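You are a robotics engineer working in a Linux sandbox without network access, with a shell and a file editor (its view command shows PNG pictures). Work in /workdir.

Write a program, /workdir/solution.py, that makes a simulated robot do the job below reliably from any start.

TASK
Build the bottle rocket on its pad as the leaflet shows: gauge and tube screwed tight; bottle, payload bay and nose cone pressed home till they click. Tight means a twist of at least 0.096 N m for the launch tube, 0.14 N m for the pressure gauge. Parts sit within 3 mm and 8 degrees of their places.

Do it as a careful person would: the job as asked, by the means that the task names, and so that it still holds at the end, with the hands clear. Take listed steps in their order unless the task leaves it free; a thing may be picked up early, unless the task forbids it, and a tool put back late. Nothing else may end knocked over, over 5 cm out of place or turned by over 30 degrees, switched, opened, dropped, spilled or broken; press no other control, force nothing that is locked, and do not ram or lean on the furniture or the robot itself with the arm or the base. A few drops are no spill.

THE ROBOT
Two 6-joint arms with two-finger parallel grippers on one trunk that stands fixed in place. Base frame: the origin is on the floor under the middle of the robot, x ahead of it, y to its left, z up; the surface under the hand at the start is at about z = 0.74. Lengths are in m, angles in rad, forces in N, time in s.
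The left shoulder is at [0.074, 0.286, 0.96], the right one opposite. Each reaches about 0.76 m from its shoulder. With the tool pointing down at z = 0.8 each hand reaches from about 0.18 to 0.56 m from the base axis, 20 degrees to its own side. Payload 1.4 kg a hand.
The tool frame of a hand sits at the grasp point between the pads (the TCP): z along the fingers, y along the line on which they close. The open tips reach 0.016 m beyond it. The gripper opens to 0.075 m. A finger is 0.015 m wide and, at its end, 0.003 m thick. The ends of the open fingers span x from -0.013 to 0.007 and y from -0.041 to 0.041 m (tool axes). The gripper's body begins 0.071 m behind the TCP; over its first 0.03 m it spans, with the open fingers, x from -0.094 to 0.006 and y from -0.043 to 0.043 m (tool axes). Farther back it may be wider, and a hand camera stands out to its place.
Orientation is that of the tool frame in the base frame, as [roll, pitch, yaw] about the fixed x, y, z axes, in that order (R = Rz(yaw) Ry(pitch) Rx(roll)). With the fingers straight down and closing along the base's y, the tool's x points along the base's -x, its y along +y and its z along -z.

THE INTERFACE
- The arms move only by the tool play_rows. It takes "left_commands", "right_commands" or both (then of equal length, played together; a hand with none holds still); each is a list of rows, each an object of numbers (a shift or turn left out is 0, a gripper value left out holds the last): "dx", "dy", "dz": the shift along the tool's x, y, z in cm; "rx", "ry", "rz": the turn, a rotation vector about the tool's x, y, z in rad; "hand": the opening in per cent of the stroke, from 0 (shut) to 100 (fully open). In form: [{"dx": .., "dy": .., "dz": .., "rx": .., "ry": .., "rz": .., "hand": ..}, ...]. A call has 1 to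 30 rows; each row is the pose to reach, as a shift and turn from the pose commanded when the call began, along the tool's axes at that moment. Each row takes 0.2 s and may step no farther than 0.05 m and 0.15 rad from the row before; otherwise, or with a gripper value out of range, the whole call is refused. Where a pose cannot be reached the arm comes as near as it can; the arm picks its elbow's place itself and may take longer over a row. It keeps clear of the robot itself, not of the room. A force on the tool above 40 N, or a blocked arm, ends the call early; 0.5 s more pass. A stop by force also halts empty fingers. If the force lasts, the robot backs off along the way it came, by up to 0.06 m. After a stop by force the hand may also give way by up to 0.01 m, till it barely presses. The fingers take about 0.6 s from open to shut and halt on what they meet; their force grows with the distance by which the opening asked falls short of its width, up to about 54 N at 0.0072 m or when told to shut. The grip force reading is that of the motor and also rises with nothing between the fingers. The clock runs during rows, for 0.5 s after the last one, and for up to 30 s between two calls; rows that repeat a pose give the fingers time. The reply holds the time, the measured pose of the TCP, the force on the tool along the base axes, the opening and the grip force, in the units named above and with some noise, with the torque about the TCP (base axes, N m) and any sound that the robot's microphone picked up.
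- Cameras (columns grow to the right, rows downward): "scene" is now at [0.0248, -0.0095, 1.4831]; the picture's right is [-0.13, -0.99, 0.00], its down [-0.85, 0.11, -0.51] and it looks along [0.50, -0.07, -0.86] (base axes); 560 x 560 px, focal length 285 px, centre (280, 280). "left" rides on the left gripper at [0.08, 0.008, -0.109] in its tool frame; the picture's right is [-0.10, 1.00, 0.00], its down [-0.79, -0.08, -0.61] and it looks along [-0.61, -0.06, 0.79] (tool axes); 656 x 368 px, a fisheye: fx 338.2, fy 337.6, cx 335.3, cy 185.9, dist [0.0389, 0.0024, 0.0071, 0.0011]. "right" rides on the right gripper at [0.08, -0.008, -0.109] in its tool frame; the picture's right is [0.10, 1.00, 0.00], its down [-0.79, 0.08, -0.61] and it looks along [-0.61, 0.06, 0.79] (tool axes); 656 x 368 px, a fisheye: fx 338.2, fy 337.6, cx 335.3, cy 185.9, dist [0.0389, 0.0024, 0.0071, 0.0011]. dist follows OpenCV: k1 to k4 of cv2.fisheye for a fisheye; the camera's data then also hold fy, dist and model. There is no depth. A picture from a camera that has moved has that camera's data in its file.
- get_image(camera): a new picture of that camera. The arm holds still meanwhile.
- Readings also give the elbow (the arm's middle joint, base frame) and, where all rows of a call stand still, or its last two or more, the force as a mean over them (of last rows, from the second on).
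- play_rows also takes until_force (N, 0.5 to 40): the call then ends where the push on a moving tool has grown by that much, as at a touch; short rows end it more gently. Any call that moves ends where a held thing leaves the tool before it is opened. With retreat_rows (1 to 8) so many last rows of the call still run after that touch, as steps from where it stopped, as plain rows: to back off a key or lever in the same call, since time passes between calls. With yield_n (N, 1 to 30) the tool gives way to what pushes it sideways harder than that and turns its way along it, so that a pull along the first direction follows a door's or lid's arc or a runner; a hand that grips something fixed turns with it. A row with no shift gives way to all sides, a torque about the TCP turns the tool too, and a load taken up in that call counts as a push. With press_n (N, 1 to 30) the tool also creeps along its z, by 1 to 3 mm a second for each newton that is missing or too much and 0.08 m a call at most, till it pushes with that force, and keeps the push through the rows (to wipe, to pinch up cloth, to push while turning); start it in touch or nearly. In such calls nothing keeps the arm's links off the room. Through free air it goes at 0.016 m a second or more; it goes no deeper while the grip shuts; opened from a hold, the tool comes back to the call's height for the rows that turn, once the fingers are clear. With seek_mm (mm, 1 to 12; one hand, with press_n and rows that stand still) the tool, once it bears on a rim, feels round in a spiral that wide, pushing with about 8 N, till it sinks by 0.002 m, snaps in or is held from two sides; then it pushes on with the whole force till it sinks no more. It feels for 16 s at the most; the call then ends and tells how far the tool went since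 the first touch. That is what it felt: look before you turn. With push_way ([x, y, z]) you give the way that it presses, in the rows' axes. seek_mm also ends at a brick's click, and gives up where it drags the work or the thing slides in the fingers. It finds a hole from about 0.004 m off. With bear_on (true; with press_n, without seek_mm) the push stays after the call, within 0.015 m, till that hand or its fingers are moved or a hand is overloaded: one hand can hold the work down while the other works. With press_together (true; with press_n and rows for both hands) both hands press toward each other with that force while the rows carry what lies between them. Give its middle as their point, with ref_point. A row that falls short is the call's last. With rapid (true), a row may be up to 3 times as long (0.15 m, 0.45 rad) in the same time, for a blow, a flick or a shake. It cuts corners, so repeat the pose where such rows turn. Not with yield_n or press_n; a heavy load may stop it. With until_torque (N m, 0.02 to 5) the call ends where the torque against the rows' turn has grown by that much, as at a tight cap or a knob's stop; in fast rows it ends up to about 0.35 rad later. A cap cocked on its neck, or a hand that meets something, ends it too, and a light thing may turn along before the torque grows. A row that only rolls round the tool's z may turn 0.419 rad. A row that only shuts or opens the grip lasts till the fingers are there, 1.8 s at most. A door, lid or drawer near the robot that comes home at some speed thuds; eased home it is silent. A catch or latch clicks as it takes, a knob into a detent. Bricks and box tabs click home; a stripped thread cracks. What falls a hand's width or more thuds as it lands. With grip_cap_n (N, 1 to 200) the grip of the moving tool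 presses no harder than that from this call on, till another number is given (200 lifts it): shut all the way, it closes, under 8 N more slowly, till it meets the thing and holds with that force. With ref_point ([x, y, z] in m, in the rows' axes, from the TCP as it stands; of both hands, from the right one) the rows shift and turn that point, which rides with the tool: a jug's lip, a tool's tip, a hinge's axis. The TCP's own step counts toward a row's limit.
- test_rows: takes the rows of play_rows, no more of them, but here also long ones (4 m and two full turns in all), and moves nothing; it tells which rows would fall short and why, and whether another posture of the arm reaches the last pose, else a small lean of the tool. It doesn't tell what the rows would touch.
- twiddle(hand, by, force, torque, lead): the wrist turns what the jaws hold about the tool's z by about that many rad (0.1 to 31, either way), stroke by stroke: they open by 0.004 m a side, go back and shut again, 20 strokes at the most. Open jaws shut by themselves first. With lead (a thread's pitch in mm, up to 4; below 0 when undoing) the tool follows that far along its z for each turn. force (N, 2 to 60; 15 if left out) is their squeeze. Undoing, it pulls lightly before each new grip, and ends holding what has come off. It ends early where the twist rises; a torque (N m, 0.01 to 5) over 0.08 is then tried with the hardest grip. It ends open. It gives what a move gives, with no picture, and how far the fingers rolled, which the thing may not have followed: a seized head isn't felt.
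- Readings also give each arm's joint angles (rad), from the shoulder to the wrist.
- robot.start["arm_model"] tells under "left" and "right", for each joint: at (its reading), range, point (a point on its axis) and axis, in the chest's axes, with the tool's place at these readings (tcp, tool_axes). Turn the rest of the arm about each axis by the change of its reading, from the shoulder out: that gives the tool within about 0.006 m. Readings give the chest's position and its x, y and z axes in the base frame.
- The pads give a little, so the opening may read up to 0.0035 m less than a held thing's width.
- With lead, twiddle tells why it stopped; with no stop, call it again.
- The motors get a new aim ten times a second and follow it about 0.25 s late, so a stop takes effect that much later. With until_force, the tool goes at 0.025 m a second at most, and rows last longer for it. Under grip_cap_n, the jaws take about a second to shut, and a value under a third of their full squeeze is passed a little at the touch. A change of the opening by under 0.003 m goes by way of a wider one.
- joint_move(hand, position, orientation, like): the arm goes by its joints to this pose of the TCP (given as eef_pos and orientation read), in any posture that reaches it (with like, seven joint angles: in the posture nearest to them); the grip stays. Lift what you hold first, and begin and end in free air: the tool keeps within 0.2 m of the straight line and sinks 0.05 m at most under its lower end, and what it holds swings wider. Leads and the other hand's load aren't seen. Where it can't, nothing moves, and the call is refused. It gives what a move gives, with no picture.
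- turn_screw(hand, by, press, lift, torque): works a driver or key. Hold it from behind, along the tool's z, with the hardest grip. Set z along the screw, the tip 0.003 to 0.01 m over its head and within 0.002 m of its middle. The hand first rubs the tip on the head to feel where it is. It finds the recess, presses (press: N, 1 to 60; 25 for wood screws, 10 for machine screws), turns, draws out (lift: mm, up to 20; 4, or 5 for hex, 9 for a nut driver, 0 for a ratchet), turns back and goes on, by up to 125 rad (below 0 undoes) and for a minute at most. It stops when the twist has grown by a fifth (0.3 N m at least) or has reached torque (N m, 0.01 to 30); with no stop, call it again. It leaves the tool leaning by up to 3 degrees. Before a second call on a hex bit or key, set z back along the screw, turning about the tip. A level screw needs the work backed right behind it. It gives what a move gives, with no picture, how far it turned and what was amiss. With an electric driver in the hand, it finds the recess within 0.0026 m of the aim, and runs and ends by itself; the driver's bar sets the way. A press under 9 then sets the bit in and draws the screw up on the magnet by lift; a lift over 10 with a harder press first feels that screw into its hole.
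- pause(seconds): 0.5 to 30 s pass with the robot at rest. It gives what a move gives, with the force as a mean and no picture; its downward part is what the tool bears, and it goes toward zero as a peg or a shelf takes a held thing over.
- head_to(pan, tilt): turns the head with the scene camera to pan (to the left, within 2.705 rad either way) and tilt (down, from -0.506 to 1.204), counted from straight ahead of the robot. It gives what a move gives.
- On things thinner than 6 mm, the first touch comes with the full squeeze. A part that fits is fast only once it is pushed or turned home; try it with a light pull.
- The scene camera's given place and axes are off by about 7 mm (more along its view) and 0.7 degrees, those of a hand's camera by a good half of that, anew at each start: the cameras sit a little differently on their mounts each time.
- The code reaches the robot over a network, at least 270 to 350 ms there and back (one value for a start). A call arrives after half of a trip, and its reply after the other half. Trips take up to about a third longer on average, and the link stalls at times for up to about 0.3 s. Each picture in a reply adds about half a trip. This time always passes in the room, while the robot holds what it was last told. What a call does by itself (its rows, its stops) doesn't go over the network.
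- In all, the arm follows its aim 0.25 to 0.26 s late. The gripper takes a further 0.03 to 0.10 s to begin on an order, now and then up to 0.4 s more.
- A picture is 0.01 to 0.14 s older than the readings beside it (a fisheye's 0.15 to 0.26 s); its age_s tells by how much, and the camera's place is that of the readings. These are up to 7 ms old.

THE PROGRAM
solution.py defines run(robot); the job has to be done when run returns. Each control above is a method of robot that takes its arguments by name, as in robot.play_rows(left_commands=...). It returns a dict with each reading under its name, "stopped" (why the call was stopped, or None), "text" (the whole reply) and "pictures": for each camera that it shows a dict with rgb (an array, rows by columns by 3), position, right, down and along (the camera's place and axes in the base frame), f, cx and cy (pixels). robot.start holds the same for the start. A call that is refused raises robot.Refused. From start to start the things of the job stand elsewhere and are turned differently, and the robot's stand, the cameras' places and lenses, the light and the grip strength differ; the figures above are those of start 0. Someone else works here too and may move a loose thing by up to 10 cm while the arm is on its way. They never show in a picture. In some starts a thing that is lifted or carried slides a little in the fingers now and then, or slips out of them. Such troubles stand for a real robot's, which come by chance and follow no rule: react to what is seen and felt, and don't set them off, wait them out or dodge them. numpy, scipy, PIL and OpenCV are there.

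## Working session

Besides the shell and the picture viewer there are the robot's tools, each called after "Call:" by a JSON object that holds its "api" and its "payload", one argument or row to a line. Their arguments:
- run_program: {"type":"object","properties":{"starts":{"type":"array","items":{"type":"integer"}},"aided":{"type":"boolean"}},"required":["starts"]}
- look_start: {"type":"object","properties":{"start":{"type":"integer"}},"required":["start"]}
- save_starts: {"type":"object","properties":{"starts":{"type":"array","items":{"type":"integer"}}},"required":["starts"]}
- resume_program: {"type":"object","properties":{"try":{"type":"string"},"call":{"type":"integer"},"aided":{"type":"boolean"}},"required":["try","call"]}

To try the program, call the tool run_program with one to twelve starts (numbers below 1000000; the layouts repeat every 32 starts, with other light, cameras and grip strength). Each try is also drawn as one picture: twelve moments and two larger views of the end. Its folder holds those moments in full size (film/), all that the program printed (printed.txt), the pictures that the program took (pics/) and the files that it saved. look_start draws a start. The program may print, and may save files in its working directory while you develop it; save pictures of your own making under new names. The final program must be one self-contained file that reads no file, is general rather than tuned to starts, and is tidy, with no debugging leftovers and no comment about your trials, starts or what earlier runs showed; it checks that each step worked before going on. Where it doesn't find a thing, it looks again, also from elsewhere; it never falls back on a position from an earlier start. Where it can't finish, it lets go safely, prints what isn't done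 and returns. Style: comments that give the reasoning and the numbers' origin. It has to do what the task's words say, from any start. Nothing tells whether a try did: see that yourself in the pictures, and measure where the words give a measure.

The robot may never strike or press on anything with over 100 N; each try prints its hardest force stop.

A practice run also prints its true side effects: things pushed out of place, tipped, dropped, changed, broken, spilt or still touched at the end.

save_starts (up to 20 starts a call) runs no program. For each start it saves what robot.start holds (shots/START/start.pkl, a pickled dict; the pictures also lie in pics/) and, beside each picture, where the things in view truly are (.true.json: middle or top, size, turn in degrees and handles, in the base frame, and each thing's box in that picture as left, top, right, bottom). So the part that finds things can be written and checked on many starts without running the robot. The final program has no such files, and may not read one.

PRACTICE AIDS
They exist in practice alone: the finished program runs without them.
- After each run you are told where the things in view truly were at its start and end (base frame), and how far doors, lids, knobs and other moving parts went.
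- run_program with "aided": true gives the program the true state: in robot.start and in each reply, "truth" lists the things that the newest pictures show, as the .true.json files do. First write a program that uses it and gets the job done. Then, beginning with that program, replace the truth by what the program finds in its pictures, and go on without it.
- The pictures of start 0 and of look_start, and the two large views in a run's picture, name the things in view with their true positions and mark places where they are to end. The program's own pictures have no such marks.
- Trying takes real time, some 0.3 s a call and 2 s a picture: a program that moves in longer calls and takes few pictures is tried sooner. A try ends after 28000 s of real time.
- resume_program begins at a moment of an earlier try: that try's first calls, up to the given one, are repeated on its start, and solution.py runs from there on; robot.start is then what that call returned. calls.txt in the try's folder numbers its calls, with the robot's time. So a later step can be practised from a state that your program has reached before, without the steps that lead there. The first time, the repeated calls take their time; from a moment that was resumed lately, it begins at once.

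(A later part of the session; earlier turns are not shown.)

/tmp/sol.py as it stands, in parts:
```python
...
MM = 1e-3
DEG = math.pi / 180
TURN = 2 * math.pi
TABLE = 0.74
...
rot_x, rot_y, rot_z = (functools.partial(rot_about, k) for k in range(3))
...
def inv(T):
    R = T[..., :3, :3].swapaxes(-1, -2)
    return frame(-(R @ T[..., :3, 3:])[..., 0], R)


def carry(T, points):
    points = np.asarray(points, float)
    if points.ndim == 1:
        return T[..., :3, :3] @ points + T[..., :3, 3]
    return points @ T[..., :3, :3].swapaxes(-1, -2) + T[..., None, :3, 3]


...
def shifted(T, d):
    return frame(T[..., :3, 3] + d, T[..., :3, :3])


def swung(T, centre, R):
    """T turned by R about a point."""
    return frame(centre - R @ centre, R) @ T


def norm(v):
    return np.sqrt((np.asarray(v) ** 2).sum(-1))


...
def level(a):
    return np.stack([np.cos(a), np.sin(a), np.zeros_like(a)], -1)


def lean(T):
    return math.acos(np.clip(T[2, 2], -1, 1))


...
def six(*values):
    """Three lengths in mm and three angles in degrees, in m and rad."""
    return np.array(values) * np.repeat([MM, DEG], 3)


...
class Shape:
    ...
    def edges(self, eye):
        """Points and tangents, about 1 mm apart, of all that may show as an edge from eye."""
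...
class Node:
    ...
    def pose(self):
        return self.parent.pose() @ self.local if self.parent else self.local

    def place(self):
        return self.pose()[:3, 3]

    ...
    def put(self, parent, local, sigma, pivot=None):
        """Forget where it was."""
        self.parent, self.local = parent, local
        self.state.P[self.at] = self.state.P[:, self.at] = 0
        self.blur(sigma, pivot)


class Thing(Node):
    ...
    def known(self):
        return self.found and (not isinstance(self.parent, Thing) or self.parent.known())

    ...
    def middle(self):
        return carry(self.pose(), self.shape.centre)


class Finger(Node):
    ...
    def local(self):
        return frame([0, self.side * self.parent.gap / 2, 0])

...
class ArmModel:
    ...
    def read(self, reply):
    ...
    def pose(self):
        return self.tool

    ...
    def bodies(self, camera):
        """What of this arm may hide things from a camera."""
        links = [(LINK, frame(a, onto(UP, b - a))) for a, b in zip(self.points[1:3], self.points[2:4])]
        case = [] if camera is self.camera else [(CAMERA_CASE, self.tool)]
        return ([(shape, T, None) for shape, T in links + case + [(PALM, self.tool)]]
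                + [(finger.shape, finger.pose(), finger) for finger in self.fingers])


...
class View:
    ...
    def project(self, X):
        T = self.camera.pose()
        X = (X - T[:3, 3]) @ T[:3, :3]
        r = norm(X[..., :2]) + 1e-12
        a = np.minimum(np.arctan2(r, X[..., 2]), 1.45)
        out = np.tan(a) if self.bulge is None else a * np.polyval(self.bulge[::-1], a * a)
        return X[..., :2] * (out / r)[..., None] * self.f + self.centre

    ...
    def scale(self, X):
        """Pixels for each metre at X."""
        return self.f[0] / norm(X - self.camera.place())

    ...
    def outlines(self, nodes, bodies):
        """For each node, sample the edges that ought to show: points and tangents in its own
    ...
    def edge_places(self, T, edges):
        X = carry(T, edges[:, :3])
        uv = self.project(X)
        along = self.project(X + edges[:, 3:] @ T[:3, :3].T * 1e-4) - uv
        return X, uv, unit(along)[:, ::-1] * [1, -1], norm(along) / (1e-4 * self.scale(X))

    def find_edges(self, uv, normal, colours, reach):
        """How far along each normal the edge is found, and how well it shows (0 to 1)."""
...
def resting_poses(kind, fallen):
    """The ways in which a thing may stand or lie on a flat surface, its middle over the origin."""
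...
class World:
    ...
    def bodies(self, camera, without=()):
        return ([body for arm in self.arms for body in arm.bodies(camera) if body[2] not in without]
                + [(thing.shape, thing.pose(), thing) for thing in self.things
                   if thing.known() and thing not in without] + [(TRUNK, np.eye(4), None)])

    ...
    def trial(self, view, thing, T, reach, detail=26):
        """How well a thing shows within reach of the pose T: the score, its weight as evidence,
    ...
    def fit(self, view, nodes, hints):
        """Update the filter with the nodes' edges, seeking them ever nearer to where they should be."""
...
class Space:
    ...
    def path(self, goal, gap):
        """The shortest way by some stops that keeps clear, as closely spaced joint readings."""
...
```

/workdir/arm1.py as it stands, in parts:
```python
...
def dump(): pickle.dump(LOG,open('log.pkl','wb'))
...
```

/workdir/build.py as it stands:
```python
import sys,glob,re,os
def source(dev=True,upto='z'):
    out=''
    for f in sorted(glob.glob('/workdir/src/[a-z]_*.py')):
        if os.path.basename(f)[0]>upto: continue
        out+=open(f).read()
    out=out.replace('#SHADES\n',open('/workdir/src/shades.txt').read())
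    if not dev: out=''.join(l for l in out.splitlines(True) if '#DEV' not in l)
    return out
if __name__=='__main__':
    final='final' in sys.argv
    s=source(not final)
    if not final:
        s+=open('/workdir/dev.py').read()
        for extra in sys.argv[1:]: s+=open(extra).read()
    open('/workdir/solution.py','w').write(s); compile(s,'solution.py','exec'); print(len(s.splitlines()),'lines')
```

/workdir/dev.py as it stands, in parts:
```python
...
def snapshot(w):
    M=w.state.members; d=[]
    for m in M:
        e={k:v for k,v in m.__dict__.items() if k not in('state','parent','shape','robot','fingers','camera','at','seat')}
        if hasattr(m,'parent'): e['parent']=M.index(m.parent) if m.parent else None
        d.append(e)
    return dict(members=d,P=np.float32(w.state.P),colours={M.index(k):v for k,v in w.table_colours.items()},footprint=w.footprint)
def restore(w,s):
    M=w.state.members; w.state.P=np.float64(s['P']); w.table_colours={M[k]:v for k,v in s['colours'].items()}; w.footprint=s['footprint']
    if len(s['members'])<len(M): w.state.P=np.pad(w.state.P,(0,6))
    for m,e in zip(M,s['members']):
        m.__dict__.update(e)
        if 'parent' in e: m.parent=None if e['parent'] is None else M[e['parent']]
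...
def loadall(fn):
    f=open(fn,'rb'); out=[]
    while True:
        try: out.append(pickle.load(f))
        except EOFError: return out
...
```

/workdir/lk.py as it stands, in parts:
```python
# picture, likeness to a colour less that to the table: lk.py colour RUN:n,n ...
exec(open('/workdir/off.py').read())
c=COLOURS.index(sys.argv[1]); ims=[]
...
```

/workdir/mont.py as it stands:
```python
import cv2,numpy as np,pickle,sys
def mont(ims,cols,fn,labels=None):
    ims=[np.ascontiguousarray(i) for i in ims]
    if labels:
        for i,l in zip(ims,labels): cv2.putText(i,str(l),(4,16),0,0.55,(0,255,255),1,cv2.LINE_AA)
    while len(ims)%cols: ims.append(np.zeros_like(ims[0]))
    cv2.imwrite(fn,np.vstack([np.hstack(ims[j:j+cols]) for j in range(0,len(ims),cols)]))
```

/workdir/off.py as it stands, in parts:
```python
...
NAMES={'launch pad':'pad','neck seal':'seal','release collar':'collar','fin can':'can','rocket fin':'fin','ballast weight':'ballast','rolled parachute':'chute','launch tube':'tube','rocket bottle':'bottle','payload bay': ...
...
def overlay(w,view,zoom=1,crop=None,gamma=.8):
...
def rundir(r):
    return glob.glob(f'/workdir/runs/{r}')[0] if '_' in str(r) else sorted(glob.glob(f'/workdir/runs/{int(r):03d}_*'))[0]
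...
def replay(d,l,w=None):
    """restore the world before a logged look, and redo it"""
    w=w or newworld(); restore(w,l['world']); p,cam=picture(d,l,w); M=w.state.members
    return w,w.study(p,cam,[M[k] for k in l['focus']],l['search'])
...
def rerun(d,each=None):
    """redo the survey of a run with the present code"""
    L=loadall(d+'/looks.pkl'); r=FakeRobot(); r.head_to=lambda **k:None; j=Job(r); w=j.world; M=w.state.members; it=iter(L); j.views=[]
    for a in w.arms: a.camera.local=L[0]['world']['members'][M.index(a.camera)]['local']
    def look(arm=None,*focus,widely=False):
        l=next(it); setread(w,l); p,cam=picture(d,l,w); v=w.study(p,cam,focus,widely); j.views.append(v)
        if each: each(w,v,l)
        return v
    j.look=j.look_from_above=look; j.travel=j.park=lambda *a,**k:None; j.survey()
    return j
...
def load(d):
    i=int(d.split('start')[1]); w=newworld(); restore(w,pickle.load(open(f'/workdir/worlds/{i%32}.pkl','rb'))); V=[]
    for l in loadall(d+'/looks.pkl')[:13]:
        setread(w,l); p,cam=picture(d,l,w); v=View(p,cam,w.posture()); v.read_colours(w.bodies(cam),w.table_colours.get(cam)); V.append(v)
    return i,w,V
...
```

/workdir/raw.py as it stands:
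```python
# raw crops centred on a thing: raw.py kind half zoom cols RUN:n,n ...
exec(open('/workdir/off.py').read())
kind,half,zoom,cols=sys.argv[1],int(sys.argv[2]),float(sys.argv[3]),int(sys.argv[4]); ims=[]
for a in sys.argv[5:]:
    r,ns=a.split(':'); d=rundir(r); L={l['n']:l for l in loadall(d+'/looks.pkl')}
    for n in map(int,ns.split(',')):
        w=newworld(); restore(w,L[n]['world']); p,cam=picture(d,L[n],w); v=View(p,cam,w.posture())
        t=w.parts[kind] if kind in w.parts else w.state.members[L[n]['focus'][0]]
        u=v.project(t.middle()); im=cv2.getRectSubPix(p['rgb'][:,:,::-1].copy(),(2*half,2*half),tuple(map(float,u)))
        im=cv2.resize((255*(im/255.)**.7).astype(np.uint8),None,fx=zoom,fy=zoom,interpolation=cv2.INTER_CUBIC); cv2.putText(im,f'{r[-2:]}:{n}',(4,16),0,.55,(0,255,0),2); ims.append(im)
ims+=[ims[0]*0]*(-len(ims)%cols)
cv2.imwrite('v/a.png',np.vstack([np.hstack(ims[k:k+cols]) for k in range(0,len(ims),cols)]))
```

View /workdir/v/a.png

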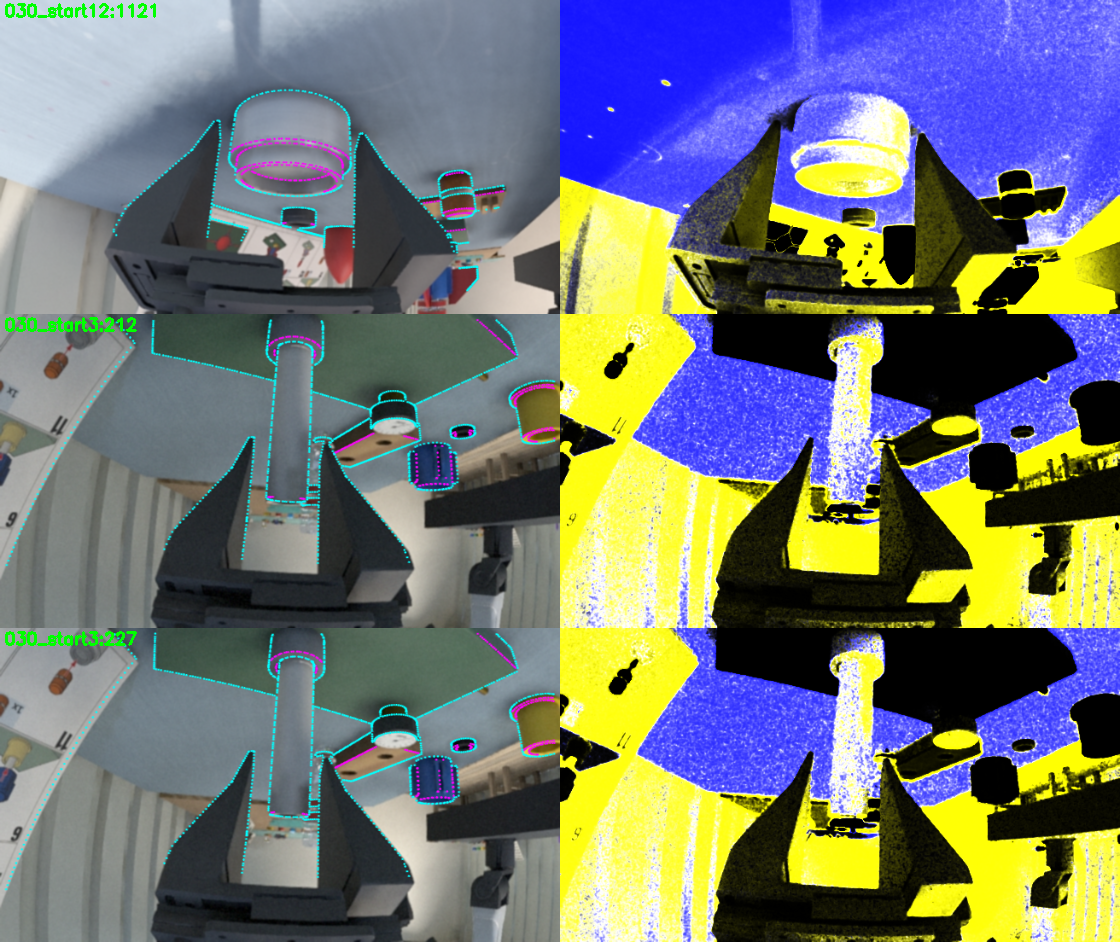

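```bash
cd /workdir && export OMP_NUM_THREADS=1 OPENBLAS_NUM_THREADS=1 && cat > es.py <<'E'
# edge support of focus things: as they are, displaced, flipped
exec(open('/workdir/off.py').read())
rng=np.random.default_rng(0)
def support(w,v,t):
    e,c,s=v.outlines([t],w.bodies(v.camera))[t]
    if len(e)<6: return 0,0,0,0
    X,uv,nr,_=v.edge_places(t.pose(),e); miss,q=v.find_edges(uv,nr,c,2); a=q/(1+(miss/1.)**2)
    ch=np.mean([(lambda m,q:q/(1+m**2))(*v.find_edges(uv+k*nr,nr,c,2)) for k in(-5,5)],0)
    return len(e),a.mean(),ch.mean(),(a>.22).mean()
out=[]
for r in sys.argv[1:]:
  d=rundir(r); seen=collections.Counter() if 0 else {}
  for l in loadall(d+'/looks.pkl'):
    if not l['focus'] or not l['truth']: continue
    k=l['world']['members'][l['focus'][0]]['kind']; seen[k]=seen.get(k,0)+1
    if k=='fin' and seen[k]%6 or seen[k]>14 and k!='fin': continue
    w,v=replay(d,l); t=w.state.members[l['focus'][0]]
    c=[x for x in l['truth'] if NAMES.get(x['name'])==k]
    if not c or not t.known(): continue
    x=min(c,key=lambda x:norm(t.middle()-x['centre'])); ok=norm(t.middle()-x['centre'])<.017 and abs(lean(t.pose())/DEG-x['tilt'])<15
    where='hand' if t.parent in w.arms else 'seat' if t.parent else 'loose'; own=t.parent is v.camera.parent
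    row=dict(r=r,n=l['n'],k=k,ok=ok,where=where,score=w.scores.get(t,np.nan),sup=support(w,v,t),scale=v.scale(t.middle()))
    s=snapshot(w); s=pickle.loads(pickle.dumps(s))
    for name in('moved','flip'):
        restore(w,pickle.loads(pickle.dumps(s)))
        if name=='moved':
            if where!='loose': continue
            T=shifted(t.local,.05*level(rng.random()*TURN))
        else:
            if k not in('bay','ballast','collar','can','gauge','bottle'): continue
            T=swung(t.local,carry(t.local,t.shape.centre),t.local[:3,:3]@rot_x(TURN/2)@t.local[:3,:3].T)
        t.put(t.parent,T,six(3,3,.5,.5,.5,3)); w.fit(v,[t],{}); row[name]=support(w,v,t)
    out.append(row)
pickle.dump(out,open(f'es_{sys.argv[1]}.pkl','wb'))
E
(python3 es.py 030_start12 030_start2 030_start8 & python3 es.py 030_start3 030_start4; wait) 2>&1 | tail -5; cat > es2.py <<'E'
import pickle,glob,numpy as np
np.set_printoptions(precision=2,suppress=True,linewidth=200)
R=sum([pickle.load(open(f,'rb')) for f in glob.glob('es_*.pkl')],[])
pc=lambda v:np.percentile(v,[0,5,50,95,100]) if len(v) else ''
for k in dict.fromkeys(r['k'] for r in R):
    A=[r for r in R if r['k']==k and r['ok'] and r['sup'][0]>=25]
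    print(k.ljust(8),len(A),'colour',pc([r['score'] for r in A if r['score']==r['score']]),'edge',pc([r['sup'][1]-r['sup'][2] for r in A]),'moved',pc([r['moved'][1]-r['moved'][2] for r in A if 'moved' in r and r['moved'][0]>=25]))
    F=[r for r in A if 'flip' in r and r['where']=='loose']
    if F: print('     flip diff',np.array([r['sup'][1]-r['sup'][2]-r['flip'][1]+r['flip'][2] for r in F]),'sum',np.array([(r['sup'][1]-r['sup'][2])*r['sup'][0]-(r['flip'][1]-r['flip'][2])*r['flip'][0] for r in F]).round())
for r in R:
    if not r['ok']: print(r['r'][4:],r['n'],r['k'],r['where'],'%.2f'%r['score'],np.array(r['sup']))
E
python3 es2.py
```

```text
gauge    70 colour [0.28 0.57 0.73 0.83 0.86] edge [0.15 0.24 0.35 0.63 0.68] moved [-0.   -0.    0.    0.    0.01]
     flip diff [0.29 0.14 0.28 0.2  0.38 0.27 0.14 0.1  0.42 0.39] sum [ 61.  37.  54.  48.  84.  75.  30.  29.  92. 108.]
tube     70 colour [0.02 0.27 0.58 0.9  0.93] edge [0.11 0.3  0.46 0.59 0.62] moved 
seal     42 colour [0.04 0.5  0.74 0.91 0.92] edge [0.13 0.23 0.36 0.53 0.69] moved [-0.02 -0.01  0.    0.04  0.04]
collar   40 colour [0.75 0.82 0.93 0.98 0.98] edge [0.17 0.31 0.38 0.43 0.48] moved [-0.01 -0.01  0.    0.01  0.01]
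     flip diff [0.22 0.06 0.32 0.26 0.31 0.32 0.31 0.28] sum [ 97.  30. 133. 108. 127. 132. 126. 115.]
can      56 colour [0.34 0.64 0.93 0.98 0.99] edge [0.01 0.04 0.23 0.3  0.35] moved [-0.01 -0.01  0.    0.02  0.03]
     flip diff [-0.13  0.02 -0.1   0.    0.   -0.06 -0.03 -0.  ] sum [-24.   0. -19.  -1.  -3. -16.   3.   4.]
fin      54 colour [0.56 0.72 0.86 0.95 0.97] edge [-0.06  0.25  0.42  0.55  0.73] moved 
bottle   48 colour [0.63 0.68 0.85 0.93 0.96] edge [0.21 0.27 0.38 0.53 0.56] moved [-0.   -0.    0.02  0.04  0.05]
     flip diff [0.52 0.43 0.52 0.51 0.42 0.37 0.29 0.47 0.36 0.49 0.34] sum [59. 55. 63. 60. 54. 50. 36. 61. 45. 60. 42.]
bay      31 colour [0.07 0.17 0.43 0.72 0.79] edge [-0.01  0.15  0.22  0.3   0.32] moved [-0.   -0.    0.01  0.03  0.04]
     flip diff [ 0.08  0.14  0.19  0.12  0.13  0.17  0.11 -0.04] sum [ 63.  62. 102.  72.  81.  74.  70. -12.]
ballast  30 colour [0.3  0.44 0.64 0.85 0.88] edge [0.01 0.04 0.25 0.34 0.38] moved [-0.02 -0.02 -0.    0.01  0.01]
     flip diff [-0.13 -0.1  -0.17 -0.19 -0.17 -0.14] sum [  8.   9.  -3. -15.  -5.  -1.]
chute    30 colour [0.64 0.65 0.77 0.87 0.89] edge [0.22 0.24 0.34 0.48 0.5 ] moved [-0.03 -0.02  0.01  0.02  0.02]
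nose     30 colour [0.93 0.95 0.97 0.99 0.99] edge [0.28 0.3  0.43 0.58 0.59] moved [-0. -0. -0.  0.  0.]
start12 680 fin hand 0.58 [153.     0.12   0.1    0.19]
start12 835 fin seat -0.19 [193.     0.03   0.04   0.01]
start12 972 fin loose 0.78 [218.     0.12   0.08   0.18]
start12 1129 bay loose 0.67 [189.     0.16   0.16   0.24]
start12 1138 bay loose 0.57 [228.     0.14   0.11   0.2 ]
start12 1146 bay hand 0.36 [227.     0.12   0.12   0.19]
start12 1148 bay hand -0.24 [227.     0.12   0.11   0.18]
start12 1152 bay hand nan [99.    0.04  0.07  0.02]
start12 1153 bay hand -0.20 [224.     0.11   0.1    0.13]
start12 1156 bay hand nan [100.     0.08   0.07   0.1 ]
start12 1157 bay hand -0.17 [227.     0.13   0.1    0.18]
start12 1168 bay hand 0.09 [100.     0.07   0.07   0.1 ]
start12 1169 bay hand -0.15 [226.     0.1    0.09   0.1 ]
start12 1172 bay hand nan [99.    0.07  0.06  0.05]
start12 1173 bay hand -0.12 [222.     0.1    0.09   0.12]
start2 257 seal hand -0.31 [210.     0.04   0.03   0.03]
start2 301 seal seat -0.26 [100.     0.11   0.1    0.21]
start2 302 seal seat nan [0 0 0 0]
start2 304 seal seat -0.27 [100.     0.08   0.06   0.15]
start8 251 seal hand -0.22 [180.     0.09   0.1    0.11]
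start8 263 seal loose 0.82 [164.     0.5    0.09   0.84]
start8 268 seal loose 0.71 [177.     0.39   0.08   0.76]
start8 274 seal hand 0.76 [169.     0.4    0.06   0.54]
start8 276 seal hand 0.72 [168.     0.33   0.07   0.51]
start8 280 seal hand 0.75 [155.     0.35   0.06   0.53]
start8 281 seal hand 0.64 [44.    0.5   0.08  0.8 ]
start8 284 seal hand 0.70 [166.     0.36   0.07   0.54]
start8 285 seal hand 0.60 [51.    0.47  0.12  0.82]
start8 295 seal seat 0.66 [55.    0.71  0.06  0.91]
start8 296 seal seat 0.62 [83.    0.56  0.1   0.89]
start3 341 seal hand 0.44 [58.    0.22  0.18  0.36]
start3 342 seal hand 0.13 [162.     0.13   0.12   0.14]
start3 345 seal hand 0.23 [168.     0.13   0.12   0.17]
start3 349 seal hand 0.42 [55.    0.22  0.17  0.33]
start3 350 seal hand 0.24 [168.     0.12   0.13   0.14]
start4 712 bay loose 0.03 [441.     0.06   0.06   0.06]
start4 720 bay loose 0.67 [249.     0.15   0.14   0.24]
start4 726 bay loose 0.60 [229.     0.12   0.09   0.21]
start4 741 bay loose 0.23 [245.     0.17   0.12   0.28]
start4 749 bay loose 0.18 [150.     0.12   0.1    0.17]
```

```bash
cd /workdir && export OMP_NUM_THREADS=1 OPENBLAS_NUM_THREADS=1 && cat > fl.py <<'E'
exec(open('/workdir/off.py').read())
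for d in sorted(glob.glob('runs/0[12]*')+glob.glob('runs/03*')):
    if not os.path.exists(d+'/looks.pkl'): continue
    seen={}
    try: L=loadall(d+'/looks.pkl')
    except Exception as e: continue
    for l in L:
        for t in l.get('truth') or []:
            k=NAMES.get(t['name'])
            if k and t.get('tilt',0)>40 and t['foot_top_z'][0]<.77: seen.setdefault((k,round(t['tilt']/15)*15),[]).append(l['n'])
    if seen: print(d[5:],'; '.join(f'{k} {t}: {v[0]}-{v[-1]} ({len(v)})' for (k,t),v in seen.items()))
E
python3 fl.py; grep -h "look . | ballast" runs/030_start[348]/log.txt | awk '{print $1,$3}' | tr '\n' ' '
```

```text
026_start4 tube 90: 406-410 (3)
028_start0 gauge 180: 51-56 (3)
028_start4 seal 135: 284-284 (1); seal 180: 287-414 (48)
028_start7 tube 75: 304-317 (8)
029_start3 seal 180: 260-283 (9); bottle 75: 1225-1259 (14)
030_start12 fin 90: 829-1009 (47)
030_start8 seal 180: 251-268 (6)
[906] r [912] r [917] r [940] l [941] r [792] l [796] l [801] l [822] l [823] r [791] r [796] r [800] r [821] l [822] r 
```

```bash
cd /workdir && export OMP_NUM_THREADS=1 OPENBLAS_NUM_THREADS=1 && python3 raw.py ballast 80 2.4 4 030_start3:906,912 030_start4:792,796 030_start8:791,796 030_start3:940,941 && cp v/a.png v/b.png && cat > ov.py <<'E'
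# overlay crops centred on a thing: ov.py kind half zoom cols RUN:n,n ...
exec(open('/workdir/off.py').read())
kind,half,zoom,cols=sys.argv[1],int(sys.argv[2]),float(sys.argv[3]),int(sys.argv[4]); ims=[]
for a in sys.argv[5:]:
    r,ns=a.split(':'); d=rundir(r); L={l['n']:l for l in loadall(d+'/looks.pkl')}
    for n in map(int,ns.split(',')):
        w,v=replay(d,L[n]); t=w.parts[kind] if kind in w.parts else w.state.members[L[n]['focus'][0]]
        u=v.project(t.middle()); im=cv2.getRectSubPix(overlay(w,v,zoom,gamma=.7),(int(2*half*zoom),)*2,tuple(map(float,u*zoom)))
        cv2.putText(im,f'{r[-2:]}:{n}',(4,16),0,.55,(0,255,0),2); ims.append(im)
ims+=[ims[0]*0]*(-len(ims)%cols)
cv2.imwrite('v/a.png',np.vstack([np.hstack(ims[k:k+cols]) for k in range(0,len(ims),cols)]))
E
python3 ov.py ballast 80 2.4 4 030_start3:906,912 030_start4:792,796 && python3 -c "
import cv2,numpy as np
cv2.imwrite('v/a.png',np.vstack([cv2.imread('v/b.png'),cv2.imread('v/a.png')]))"
```

```text
(no output)
```

View /workdir/v/a.png

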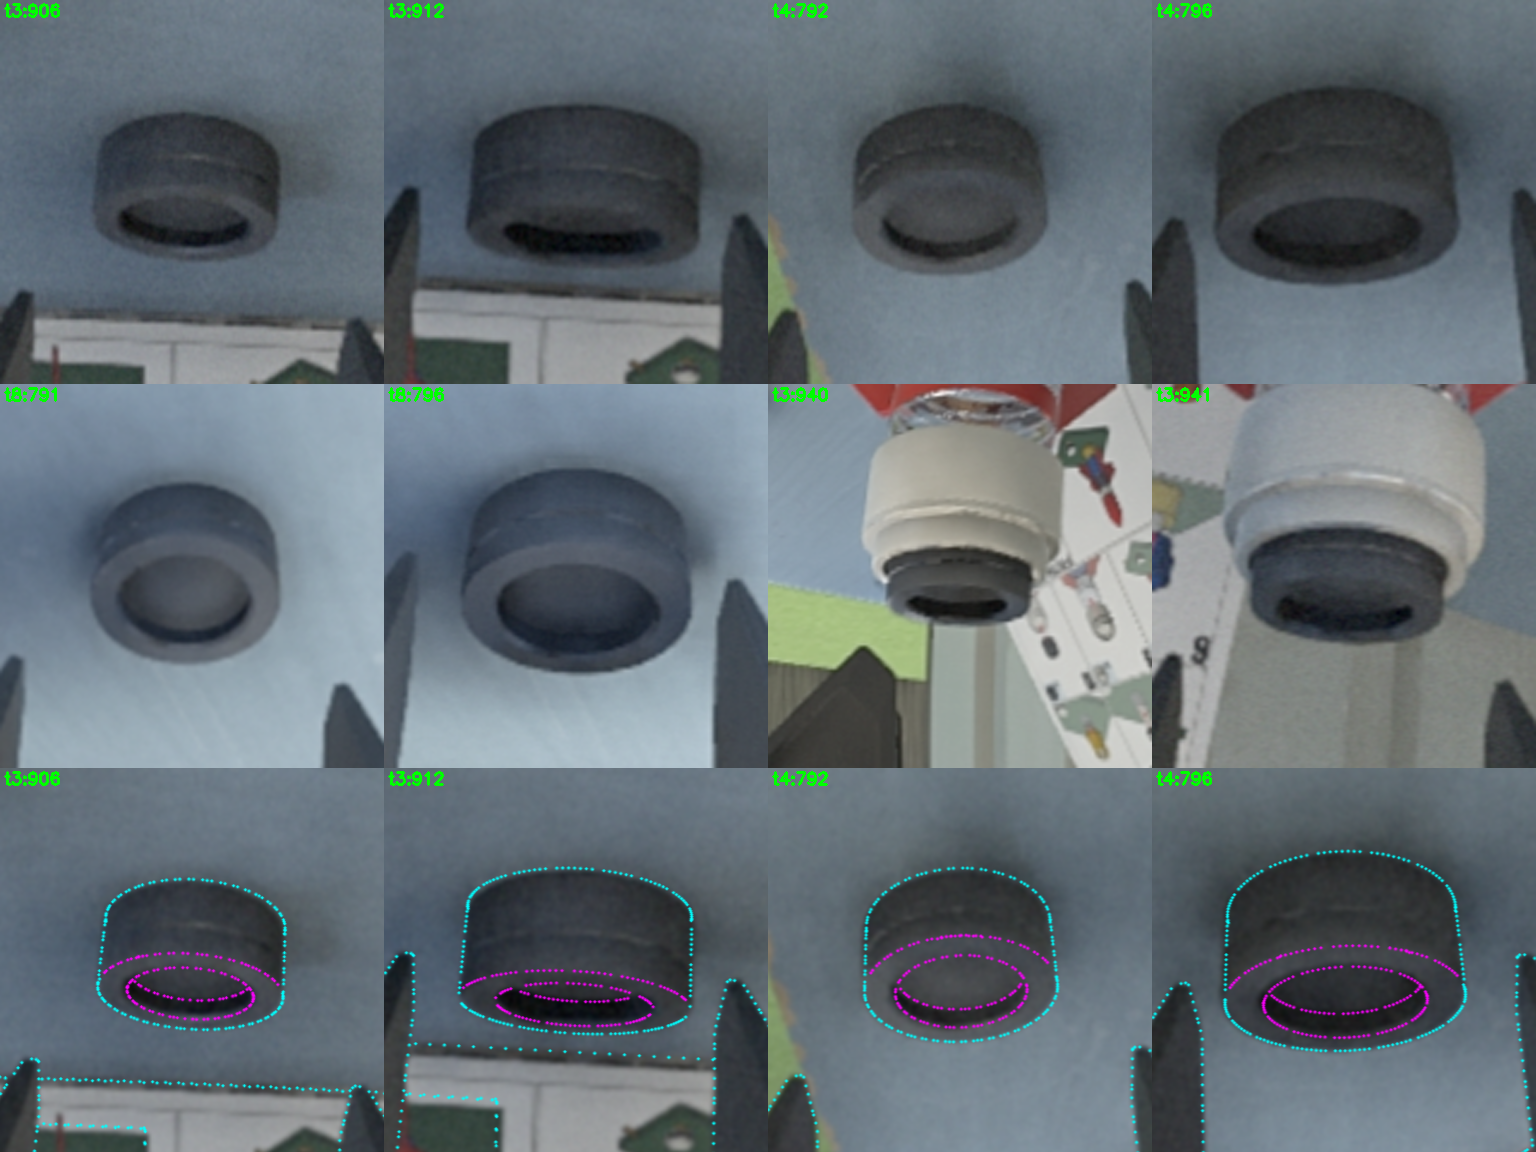

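```bash
cd /workdir && export OMP_NUM_THREADS=1 OPENBLAS_NUM_THREADS=1 && rm -f es_*.pkl && python3 - <<'E'
s=open('es.py').read()
a=s.index('def support'); b=s.index('out=[]')
s=s[:a]+'''def support(w,v,t):
    e,c,s=v.outlines([t],w.bodies(v.camera))[t]
    if len(e)<6: return None
    X,uv,nr,_=v.edge_places(t.pose(),e)
    lg=np.log(v.rgb+15); ss=np.arange(-12,12.1,.5); line=uv[:,None]+ss[:,None]*nr[:,None]; aside=nr[:,None,::-1]*[1,-1]
    prof=sum(cv2.remap(lg,np.float32(line+k*aside),None,cv2.INTER_LINEAR,borderMode=cv2.BORDER_REPLICATE) for k in (-2,-1,0,1,2))/5
    return dict(contrast=c[:,0]!=c[:,1],r2=np.float32([v.find_edges(uv+k*nr,nr,c,2) for k in(0,-5,5,-9,9)]),r3=np.float32(v.find_edges(uv,nr,c,3)),grad=np.float16(norm(prof[:,2:]-prof[:,:-2])),apart=max(1.0,2.5/(v.scale(t.place())*MM),len(t.shape.edges(carry(inv(t.pose()),v.camera.place())))/700))
'''+s[b:]
s=s.replace("for name in('moved','flip'):","for name in('moved','flip','lying'):").replace("""        else:
            if k not in('bay'""","""        elif name=='lying':
            if where!='loose' or k=='seal': continue
            P=[shifted(P,[*t.middle()[:2],TABLE]) for P in resting_poses(k,True) if abs(P[2,2])<.7]
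            T=max((w.trial(v,t,T,.02,16) for T in P),key=first)[2]
        else:
            if where!='loose' or k not in('bay'""").replace("t.put(t.parent,T,six(3,3,.5,.5,.5,3))","t.put(t.parent,T,six(10,10,2,6,6,12) if name=='lying' else six(5,5,.1,0,0,3),carry(T,t.shape.centre))")
s=s.replace("seen[k]>14 and k!='fin'","seen[k]>14 and k!='fin' and k!='bay'").replace("if k=='fin' and seen[k]%6","if k=='fin' and seen[k]%6 and l['n'] not in(868,970,972,974,980,998)")
s=s.replace("abs(lean(t.pose())/DEG-x['tilt'])<15","(abs(lean(t.pose())/DEG-x['tilt'])<15 or k=='seal' and x['tilt']>170)")
open('es.py','w').write(s)
E
(python3 es.py 030_start12 030_start2 030_start8 029_start3 & python3 es.py 030_start3 030_start4 029_start6 029_start7 029_start8; wait) 2>&1 | tail -5; cat > es2.py <<'E'
import pickle,glob,numpy as np,sys
np.set_printoptions(precision=2,suppress=True,linewidth=220)
R=sum([pickle.load(open(f,'rb')) for f in glob.glob('es_*.pkl')],[])
pc=lambda v:np.nanpercentile(v,[0,5,50]) if len(v) else ''
hi=lambda v:np.nanpercentile(v,[50,95,100]) if len(v) else ''
def a2(s): return s['r2'][:,1]/(1+s['r2'][:,0]**2)
def v1(s): a=a2(s)[:,s['contrast']]; return a[0].mean()-a[1:3].mean() if a.shape[1]>15 else np.nan
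def v2(s): c=s['contrast']; return ((abs(s['r3'][0])<1)&(s['r3'][1]>.04))[c].mean() if c.sum()>15 else np.nan
def g(s):
    G=np.float32(s['grad']); m=G.shape[1]//2; return G[:,m-2:m+3].max(1),np.median(G[:,m-16:m+17],1),G
def v3(s):
    p,med,G=g(s); c=s['contrast']; return (p>2*med+.01)[c].mean() if c.sum()>15 else np.nan
def v4(s):
    p,med,G=g(s); m=G.shape[1]//2; c=s['contrast']; return (p>=G[:,m-8:m+9].max(1))[c].mean() if c.sum()>15 else np.nan
def t1(s): return (a2(s)[0]-.1).sum()*s['apart']
def t2(s):
    p,med,G=g(s); m=G.shape[1]//2; return ((p>=G[:,m-5:m+6].max(1))*(p/(p+2*np.median(G)+.02))-.25).sum()*s['apart']
def t3(s): return (((abs(s['r3'][0])<1)&(s['r3'][1]>.04))-.35).sum()*s['apart']
if sys.argv[1]=='v':
  for f in(v1,v2,v3,v4):
    print(f.__name__)
    for k in dict.fromkeys(r['k'] for r in R):
        A=[r for r in R if r['k']==k and r['ok'] and r['sup']]
        print(' ',k.ljust(8),len(A),'right',pc([f(r['sup']) for r in A]),*[x for n in('moved','lying') for x in(n,hi([f(r[n]) for r in A if r.get(n)]))],'wrong',hi([f(r['sup']) for r in R if r['k']==k and not r['ok'] and r['sup']]))
else:
  for f in(t1,t2,t3):
    print(f.__name__)
    for k in dict.fromkeys(r['k'] for r in R):
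        A=[r for r in R if r['k']==k and r['ok'] and r['sup']]
        print(' ',k.ljust(8),*[x for n in('flip','lying') for x in(n,np.sort([f(r[n])/max(f(r['sup']),1) for r in A if r.get(n)])[-7:])])
E
python3 es2.py v; python3 es2.py t
```

```text
v1
  gauge    126 right [-0.02  0.2   0.4 ] moved [0.   0.01 0.02] lying [0.09 0.24 0.25] wrong 
  tube     126 right [0.09 0.26 0.52] moved  lying  wrong 
  seal     90 right [-0.02  0.21  0.49] moved [0.   0.03 0.07] lying  wrong [0.02 0.21 0.25]
  collar   54 right [0.33 0.45 0.58] moved [0.   0.02 0.03] lying [0.01 0.02 0.02] wrong 
  can      70 right [-0.05  0.1   0.54] moved [0.   0.04 0.05] lying [0.08 0.18 0.23] wrong 
  fin      67 right [-0.14  0.36  0.49] moved [0.01 0.01 0.01] lying [0.47 0.7  0.73] wrong [0.05 0.18 0.2 ]
  bottle   62 right [0.07 0.21 0.37] moved [0.02 0.06 0.08] lying [0.02 0.07 0.08] wrong 
  bay      40 right [-0.    0.17  0.32] moved [-0.01  0.01  0.01] lying [0.04 0.2  0.26] wrong [0.02 0.06 0.11]
  ballast  30 right [0.01 0.05 0.42] moved [-0.  0.  0.] lying [0.01 0.11 0.13] wrong 
  chute    30 right [0.26 0.31 0.41] moved [0.   0.01 0.01] lying [0.09 0.16 0.16] wrong 
  nose     31 right [0.28 0.3  0.45] moved [-0.    0.01  0.02] lying [0.08 0.19 0.22] wrong 
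v2
  gauge    126 right [0.21 0.44 0.81] moved [0.18 0.42 0.45] lying [0.41 0.57 0.58] wrong 
  tube     126 right [0.1  0.73 0.93] moved  lying  wrong 
  seal     90 right [0.21 0.37 0.86] moved [0.26 0.52 0.57] lying  wrong [0.31 0.53 0.57]
  collar   54 right [0.46 0.73 0.92] moved [0.37 0.4  0.4 ] lying [0.34 0.4  0.42] wrong 
  can      70 right [0.23 0.32 0.87] moved [0.36 0.5  0.52] lying [0.37 0.47 0.5 ] wrong 
  fin      67 right [0.24 0.74 0.91] moved [0.18 0.26 0.27] lying [0.74 0.97 0.99] wrong [0.29 0.38 0.4 ]
  bottle   62 right [0.34 0.48 0.67] moved [0.38 0.57 0.65] lying [0.34 0.42 0.45] wrong 
  bay      40 right [0.39 0.56 0.87] moved [0.24 0.39 0.4 ] lying [0.4  0.54 0.56] wrong [0.36 0.46 0.59]
  ballast  30 right [0.32 0.36 0.78] moved [0.32 0.48 0.5 ] lying [0.37 0.47 0.47] wrong 
  chute    30 right [0.38 0.65 0.78] moved [0.32 0.44 0.46] lying [0.44 0.5  0.51] wrong 
  nose     31 right [0.42 0.49 0.8 ] moved [0.17 0.36 0.37] lying [0.23 0.42 0.42] wrong 
v3
  gauge    126 right [0.3  0.78 0.9 ] moved [0.06 0.13 0.13] lying [0.53 0.76 0.85] wrong 
  tube     126 right [0.7  0.78 0.92] moved  lying  wrong 
  seal     90 right [0.32 0.66 0.96] moved [0.03 0.19 0.31] lying  wrong [0.27 0.59 0.76]
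  collar   54 right [0.67 0.82 0.93] moved [0.08 0.23 0.24] lying [0.3  0.44 0.44] wrong 
  can      70 right [0.37 0.48 0.87] moved [0.11 0.29 0.35] lying [0.41 0.45 0.47] wrong 
  fin      67 right [0.04 0.75 0.91] moved [0.04 0.05 0.05] lying [0.91 0.99 1.  ] wrong [0.45 0.66 0.69]
  bottle   62 right [0.47 0.72 0.91] moved [0.13 0.38 0.38] lying [0.3  0.38 0.43] wrong 
  bay      40 right [0.34 0.74 0.89] moved [0.14 0.29 0.39] lying [0.23 0.7  0.84] wrong [0.23 0.44 0.45]
  ballast  30 right [0.32 0.35 0.92] moved [0.11 0.2  0.22] lying [0.26 0.47 0.53] wrong 
  chute    30 right [0.67 0.75 0.89] moved [0.08 0.18 0.19] lying [0.44 0.48 0.48] wrong 
  nose     31 right [0.74 0.85 0.98] moved [0.05 0.12 0.13] lying [0.45 0.61 0.66] wrong 
v4
  gauge    126 right [0.2  0.39 0.62] moved [0.26 0.35 0.38] lying [0.31 0.37 0.38] wrong 
  tube     126 right [0.23 0.67 0.87] moved  lying  wrong 
  seal     90 right [0.06 0.33 0.7 ] moved [0.25 0.35 0.42] lying  wrong [0.25 0.37 0.67]
  collar   54 right [0.46 0.54 0.78] moved [0.24 0.31 0.31] lying [0.18 0.23 0.24] wrong 
  can      70 right [0.17 0.27 0.72] moved [0.27 0.35 0.36] lying [0.29 0.39 0.42] wrong 
  fin      67 right [0.05 0.48 0.8 ] moved [0.26 0.28 0.29] lying [0.69 0.96 0.99] wrong [0.29 0.42 0.43]
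  bottle   62 right [0.28 0.45 0.7 ] moved [0.29 0.33 0.35] lying [0.26 0.34 0.38] wrong 
  bay      40 right [0.22 0.49 0.75] moved [0.22 0.29 0.3 ] lying [0.31 0.49 0.58] wrong [0.28 0.34 0.38]
  ballast  30 right [0.28 0.31 0.77] moved [0.23 0.3  0.31] lying [0.24 0.31 0.31] wrong 
  chute    30 right [0.55 0.6  0.77] moved [0.27 0.32 0.33] lying [0.36 0.43 0.43] wrong 
  nose     31 right [0.59 0.65 0.79] moved [0.24 0.3  0.31] lying [0.3  0.4  0.41] wrong 
t1
  gauge    flip [0.2  0.21 0.24 0.26 0.27 0.32 0.42] lying [0.39 0.41 0.42 0.48 0.56 0.62 0.63]
  tube     flip [] lying []
  seal     flip [] lying []
  collar   flip [0.18 0.18 0.19 0.2  0.2  0.22 0.6 ] lying [0.11 0.12 0.14 0.21 0.23 0.26 0.26]
  can      flip [1.   1.1  1.11 1.27 1.65 2.05 2.19] lying [0.24 0.32 0.39 0.45 0.56 0.81 1.45]
  fin      flip [] lying [0.02 1.   1.01]
  bottle   flip [0.07 0.08 0.08 0.09 0.09 0.09 0.11] lying [0.03 0.04 0.05 0.06 0.08 0.16 0.17]
  bay      flip [0.19 0.25 0.28 0.3  0.37 0.43 0.48] lying [-0.01  0.04  0.05  0.09  0.12  0.24  0.25]
  ballast  flip [0.83 0.9  0.94 0.97 0.98 1.06] lying [0.03 0.04 0.05 0.07 0.12 0.14]
  chute    flip [] lying [0.05 0.12 0.13 0.16 0.21 0.29]
  nose     flip [] lying [-0.06 -0.01  0.01  0.02  0.1   0.26  0.39]
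t2
  gauge    flip [-0.07 -0.02  0.06  0.12  0.18  0.2   0.33] lying [0.03 0.03 0.2  0.21 0.37 0.37 0.41]
  tube     flip [] lying []
  seal     flip [] lying []
  collar   flip [-0.05 -0.05  0.01  0.09  0.1   0.11  0.21] lying [-0.26 -0.26 -0.26 -0.24 -0.2  -0.19 -0.07]
  can      flip [  0.91   1.     1.06   1.22   1.64  16.13 184.32] lying [-0.75 -0.62 -0.61 -0.35 -0.26 -0.11  0.44]
  fin      flip [] lying [-0.17  0.99  1.05]
  bottle   flip [-0.01  0.    0.02  0.06  0.07  0.07  0.14] lying [-0.2  -0.19 -0.13 -0.13 -0.11 -0.1  -0.04]
  bay      flip [-0.2  -0.07  0.02  0.07  0.08  0.11  0.15] lying [-0.36 -0.26 -0.25 -0.22 -0.14 -0.1  -0.07]
  ballast  flip [0.82 0.85 1.05 1.13 1.21 1.21] lying [-0.37 -0.29 -0.29 -0.29 -0.28 -0.15]
  chute    flip [] lying [-0.3  -0.13 -0.11 -0.09 -0.06  0.12]
  nose     flip [] lying [-0.23 -0.21 -0.2  -0.16 -0.05 -0.01  0.18]
t3
  gauge    flip [0.42 0.59 0.64 0.66 0.78 1.07 2.74] lying [0.25 0.35 0.46 0.5  0.55 0.95 1.46]
  tube     flip [] lying []
  seal     flip [] lying []
  collar   flip [0.17 0.19 0.22 0.29 0.39 0.4  1.32] lying [0.1  0.1  0.11 0.12 0.12 0.13 0.2 ]
  can      flip [  0.98   1.03   1.15   1.21   1.29   4.38 355.43] lying [-0.19 -0.04 -0.04  0.09  0.22  0.24  0.73]
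  fin      flip [] lying [0.06 0.99 0.99]
  bottle   flip [0.43 0.46 0.51 0.53 0.64 0.84 1.04] lying [-0.01  0.03  0.04  0.1   0.1   0.11  0.29]
  bay      flip [0.11 0.14 0.16 0.22 0.23 0.36 0.38] lying [-0.04 -0.02  0.04  0.12  0.12  0.18  0.23]
  ballast  flip [0.78 0.9  1.05 1.08 1.36 1.48] lying [-0.25 -0.07  0.17  0.29  0.36  0.47]
  chute    flip [] lying [0.06 0.1  0.15 0.16 0.32 2.1 ]
  nose     flip [] lying [-0.41 -0.37 -0.27 -0.19 -0.03  0.15  0.21]
```

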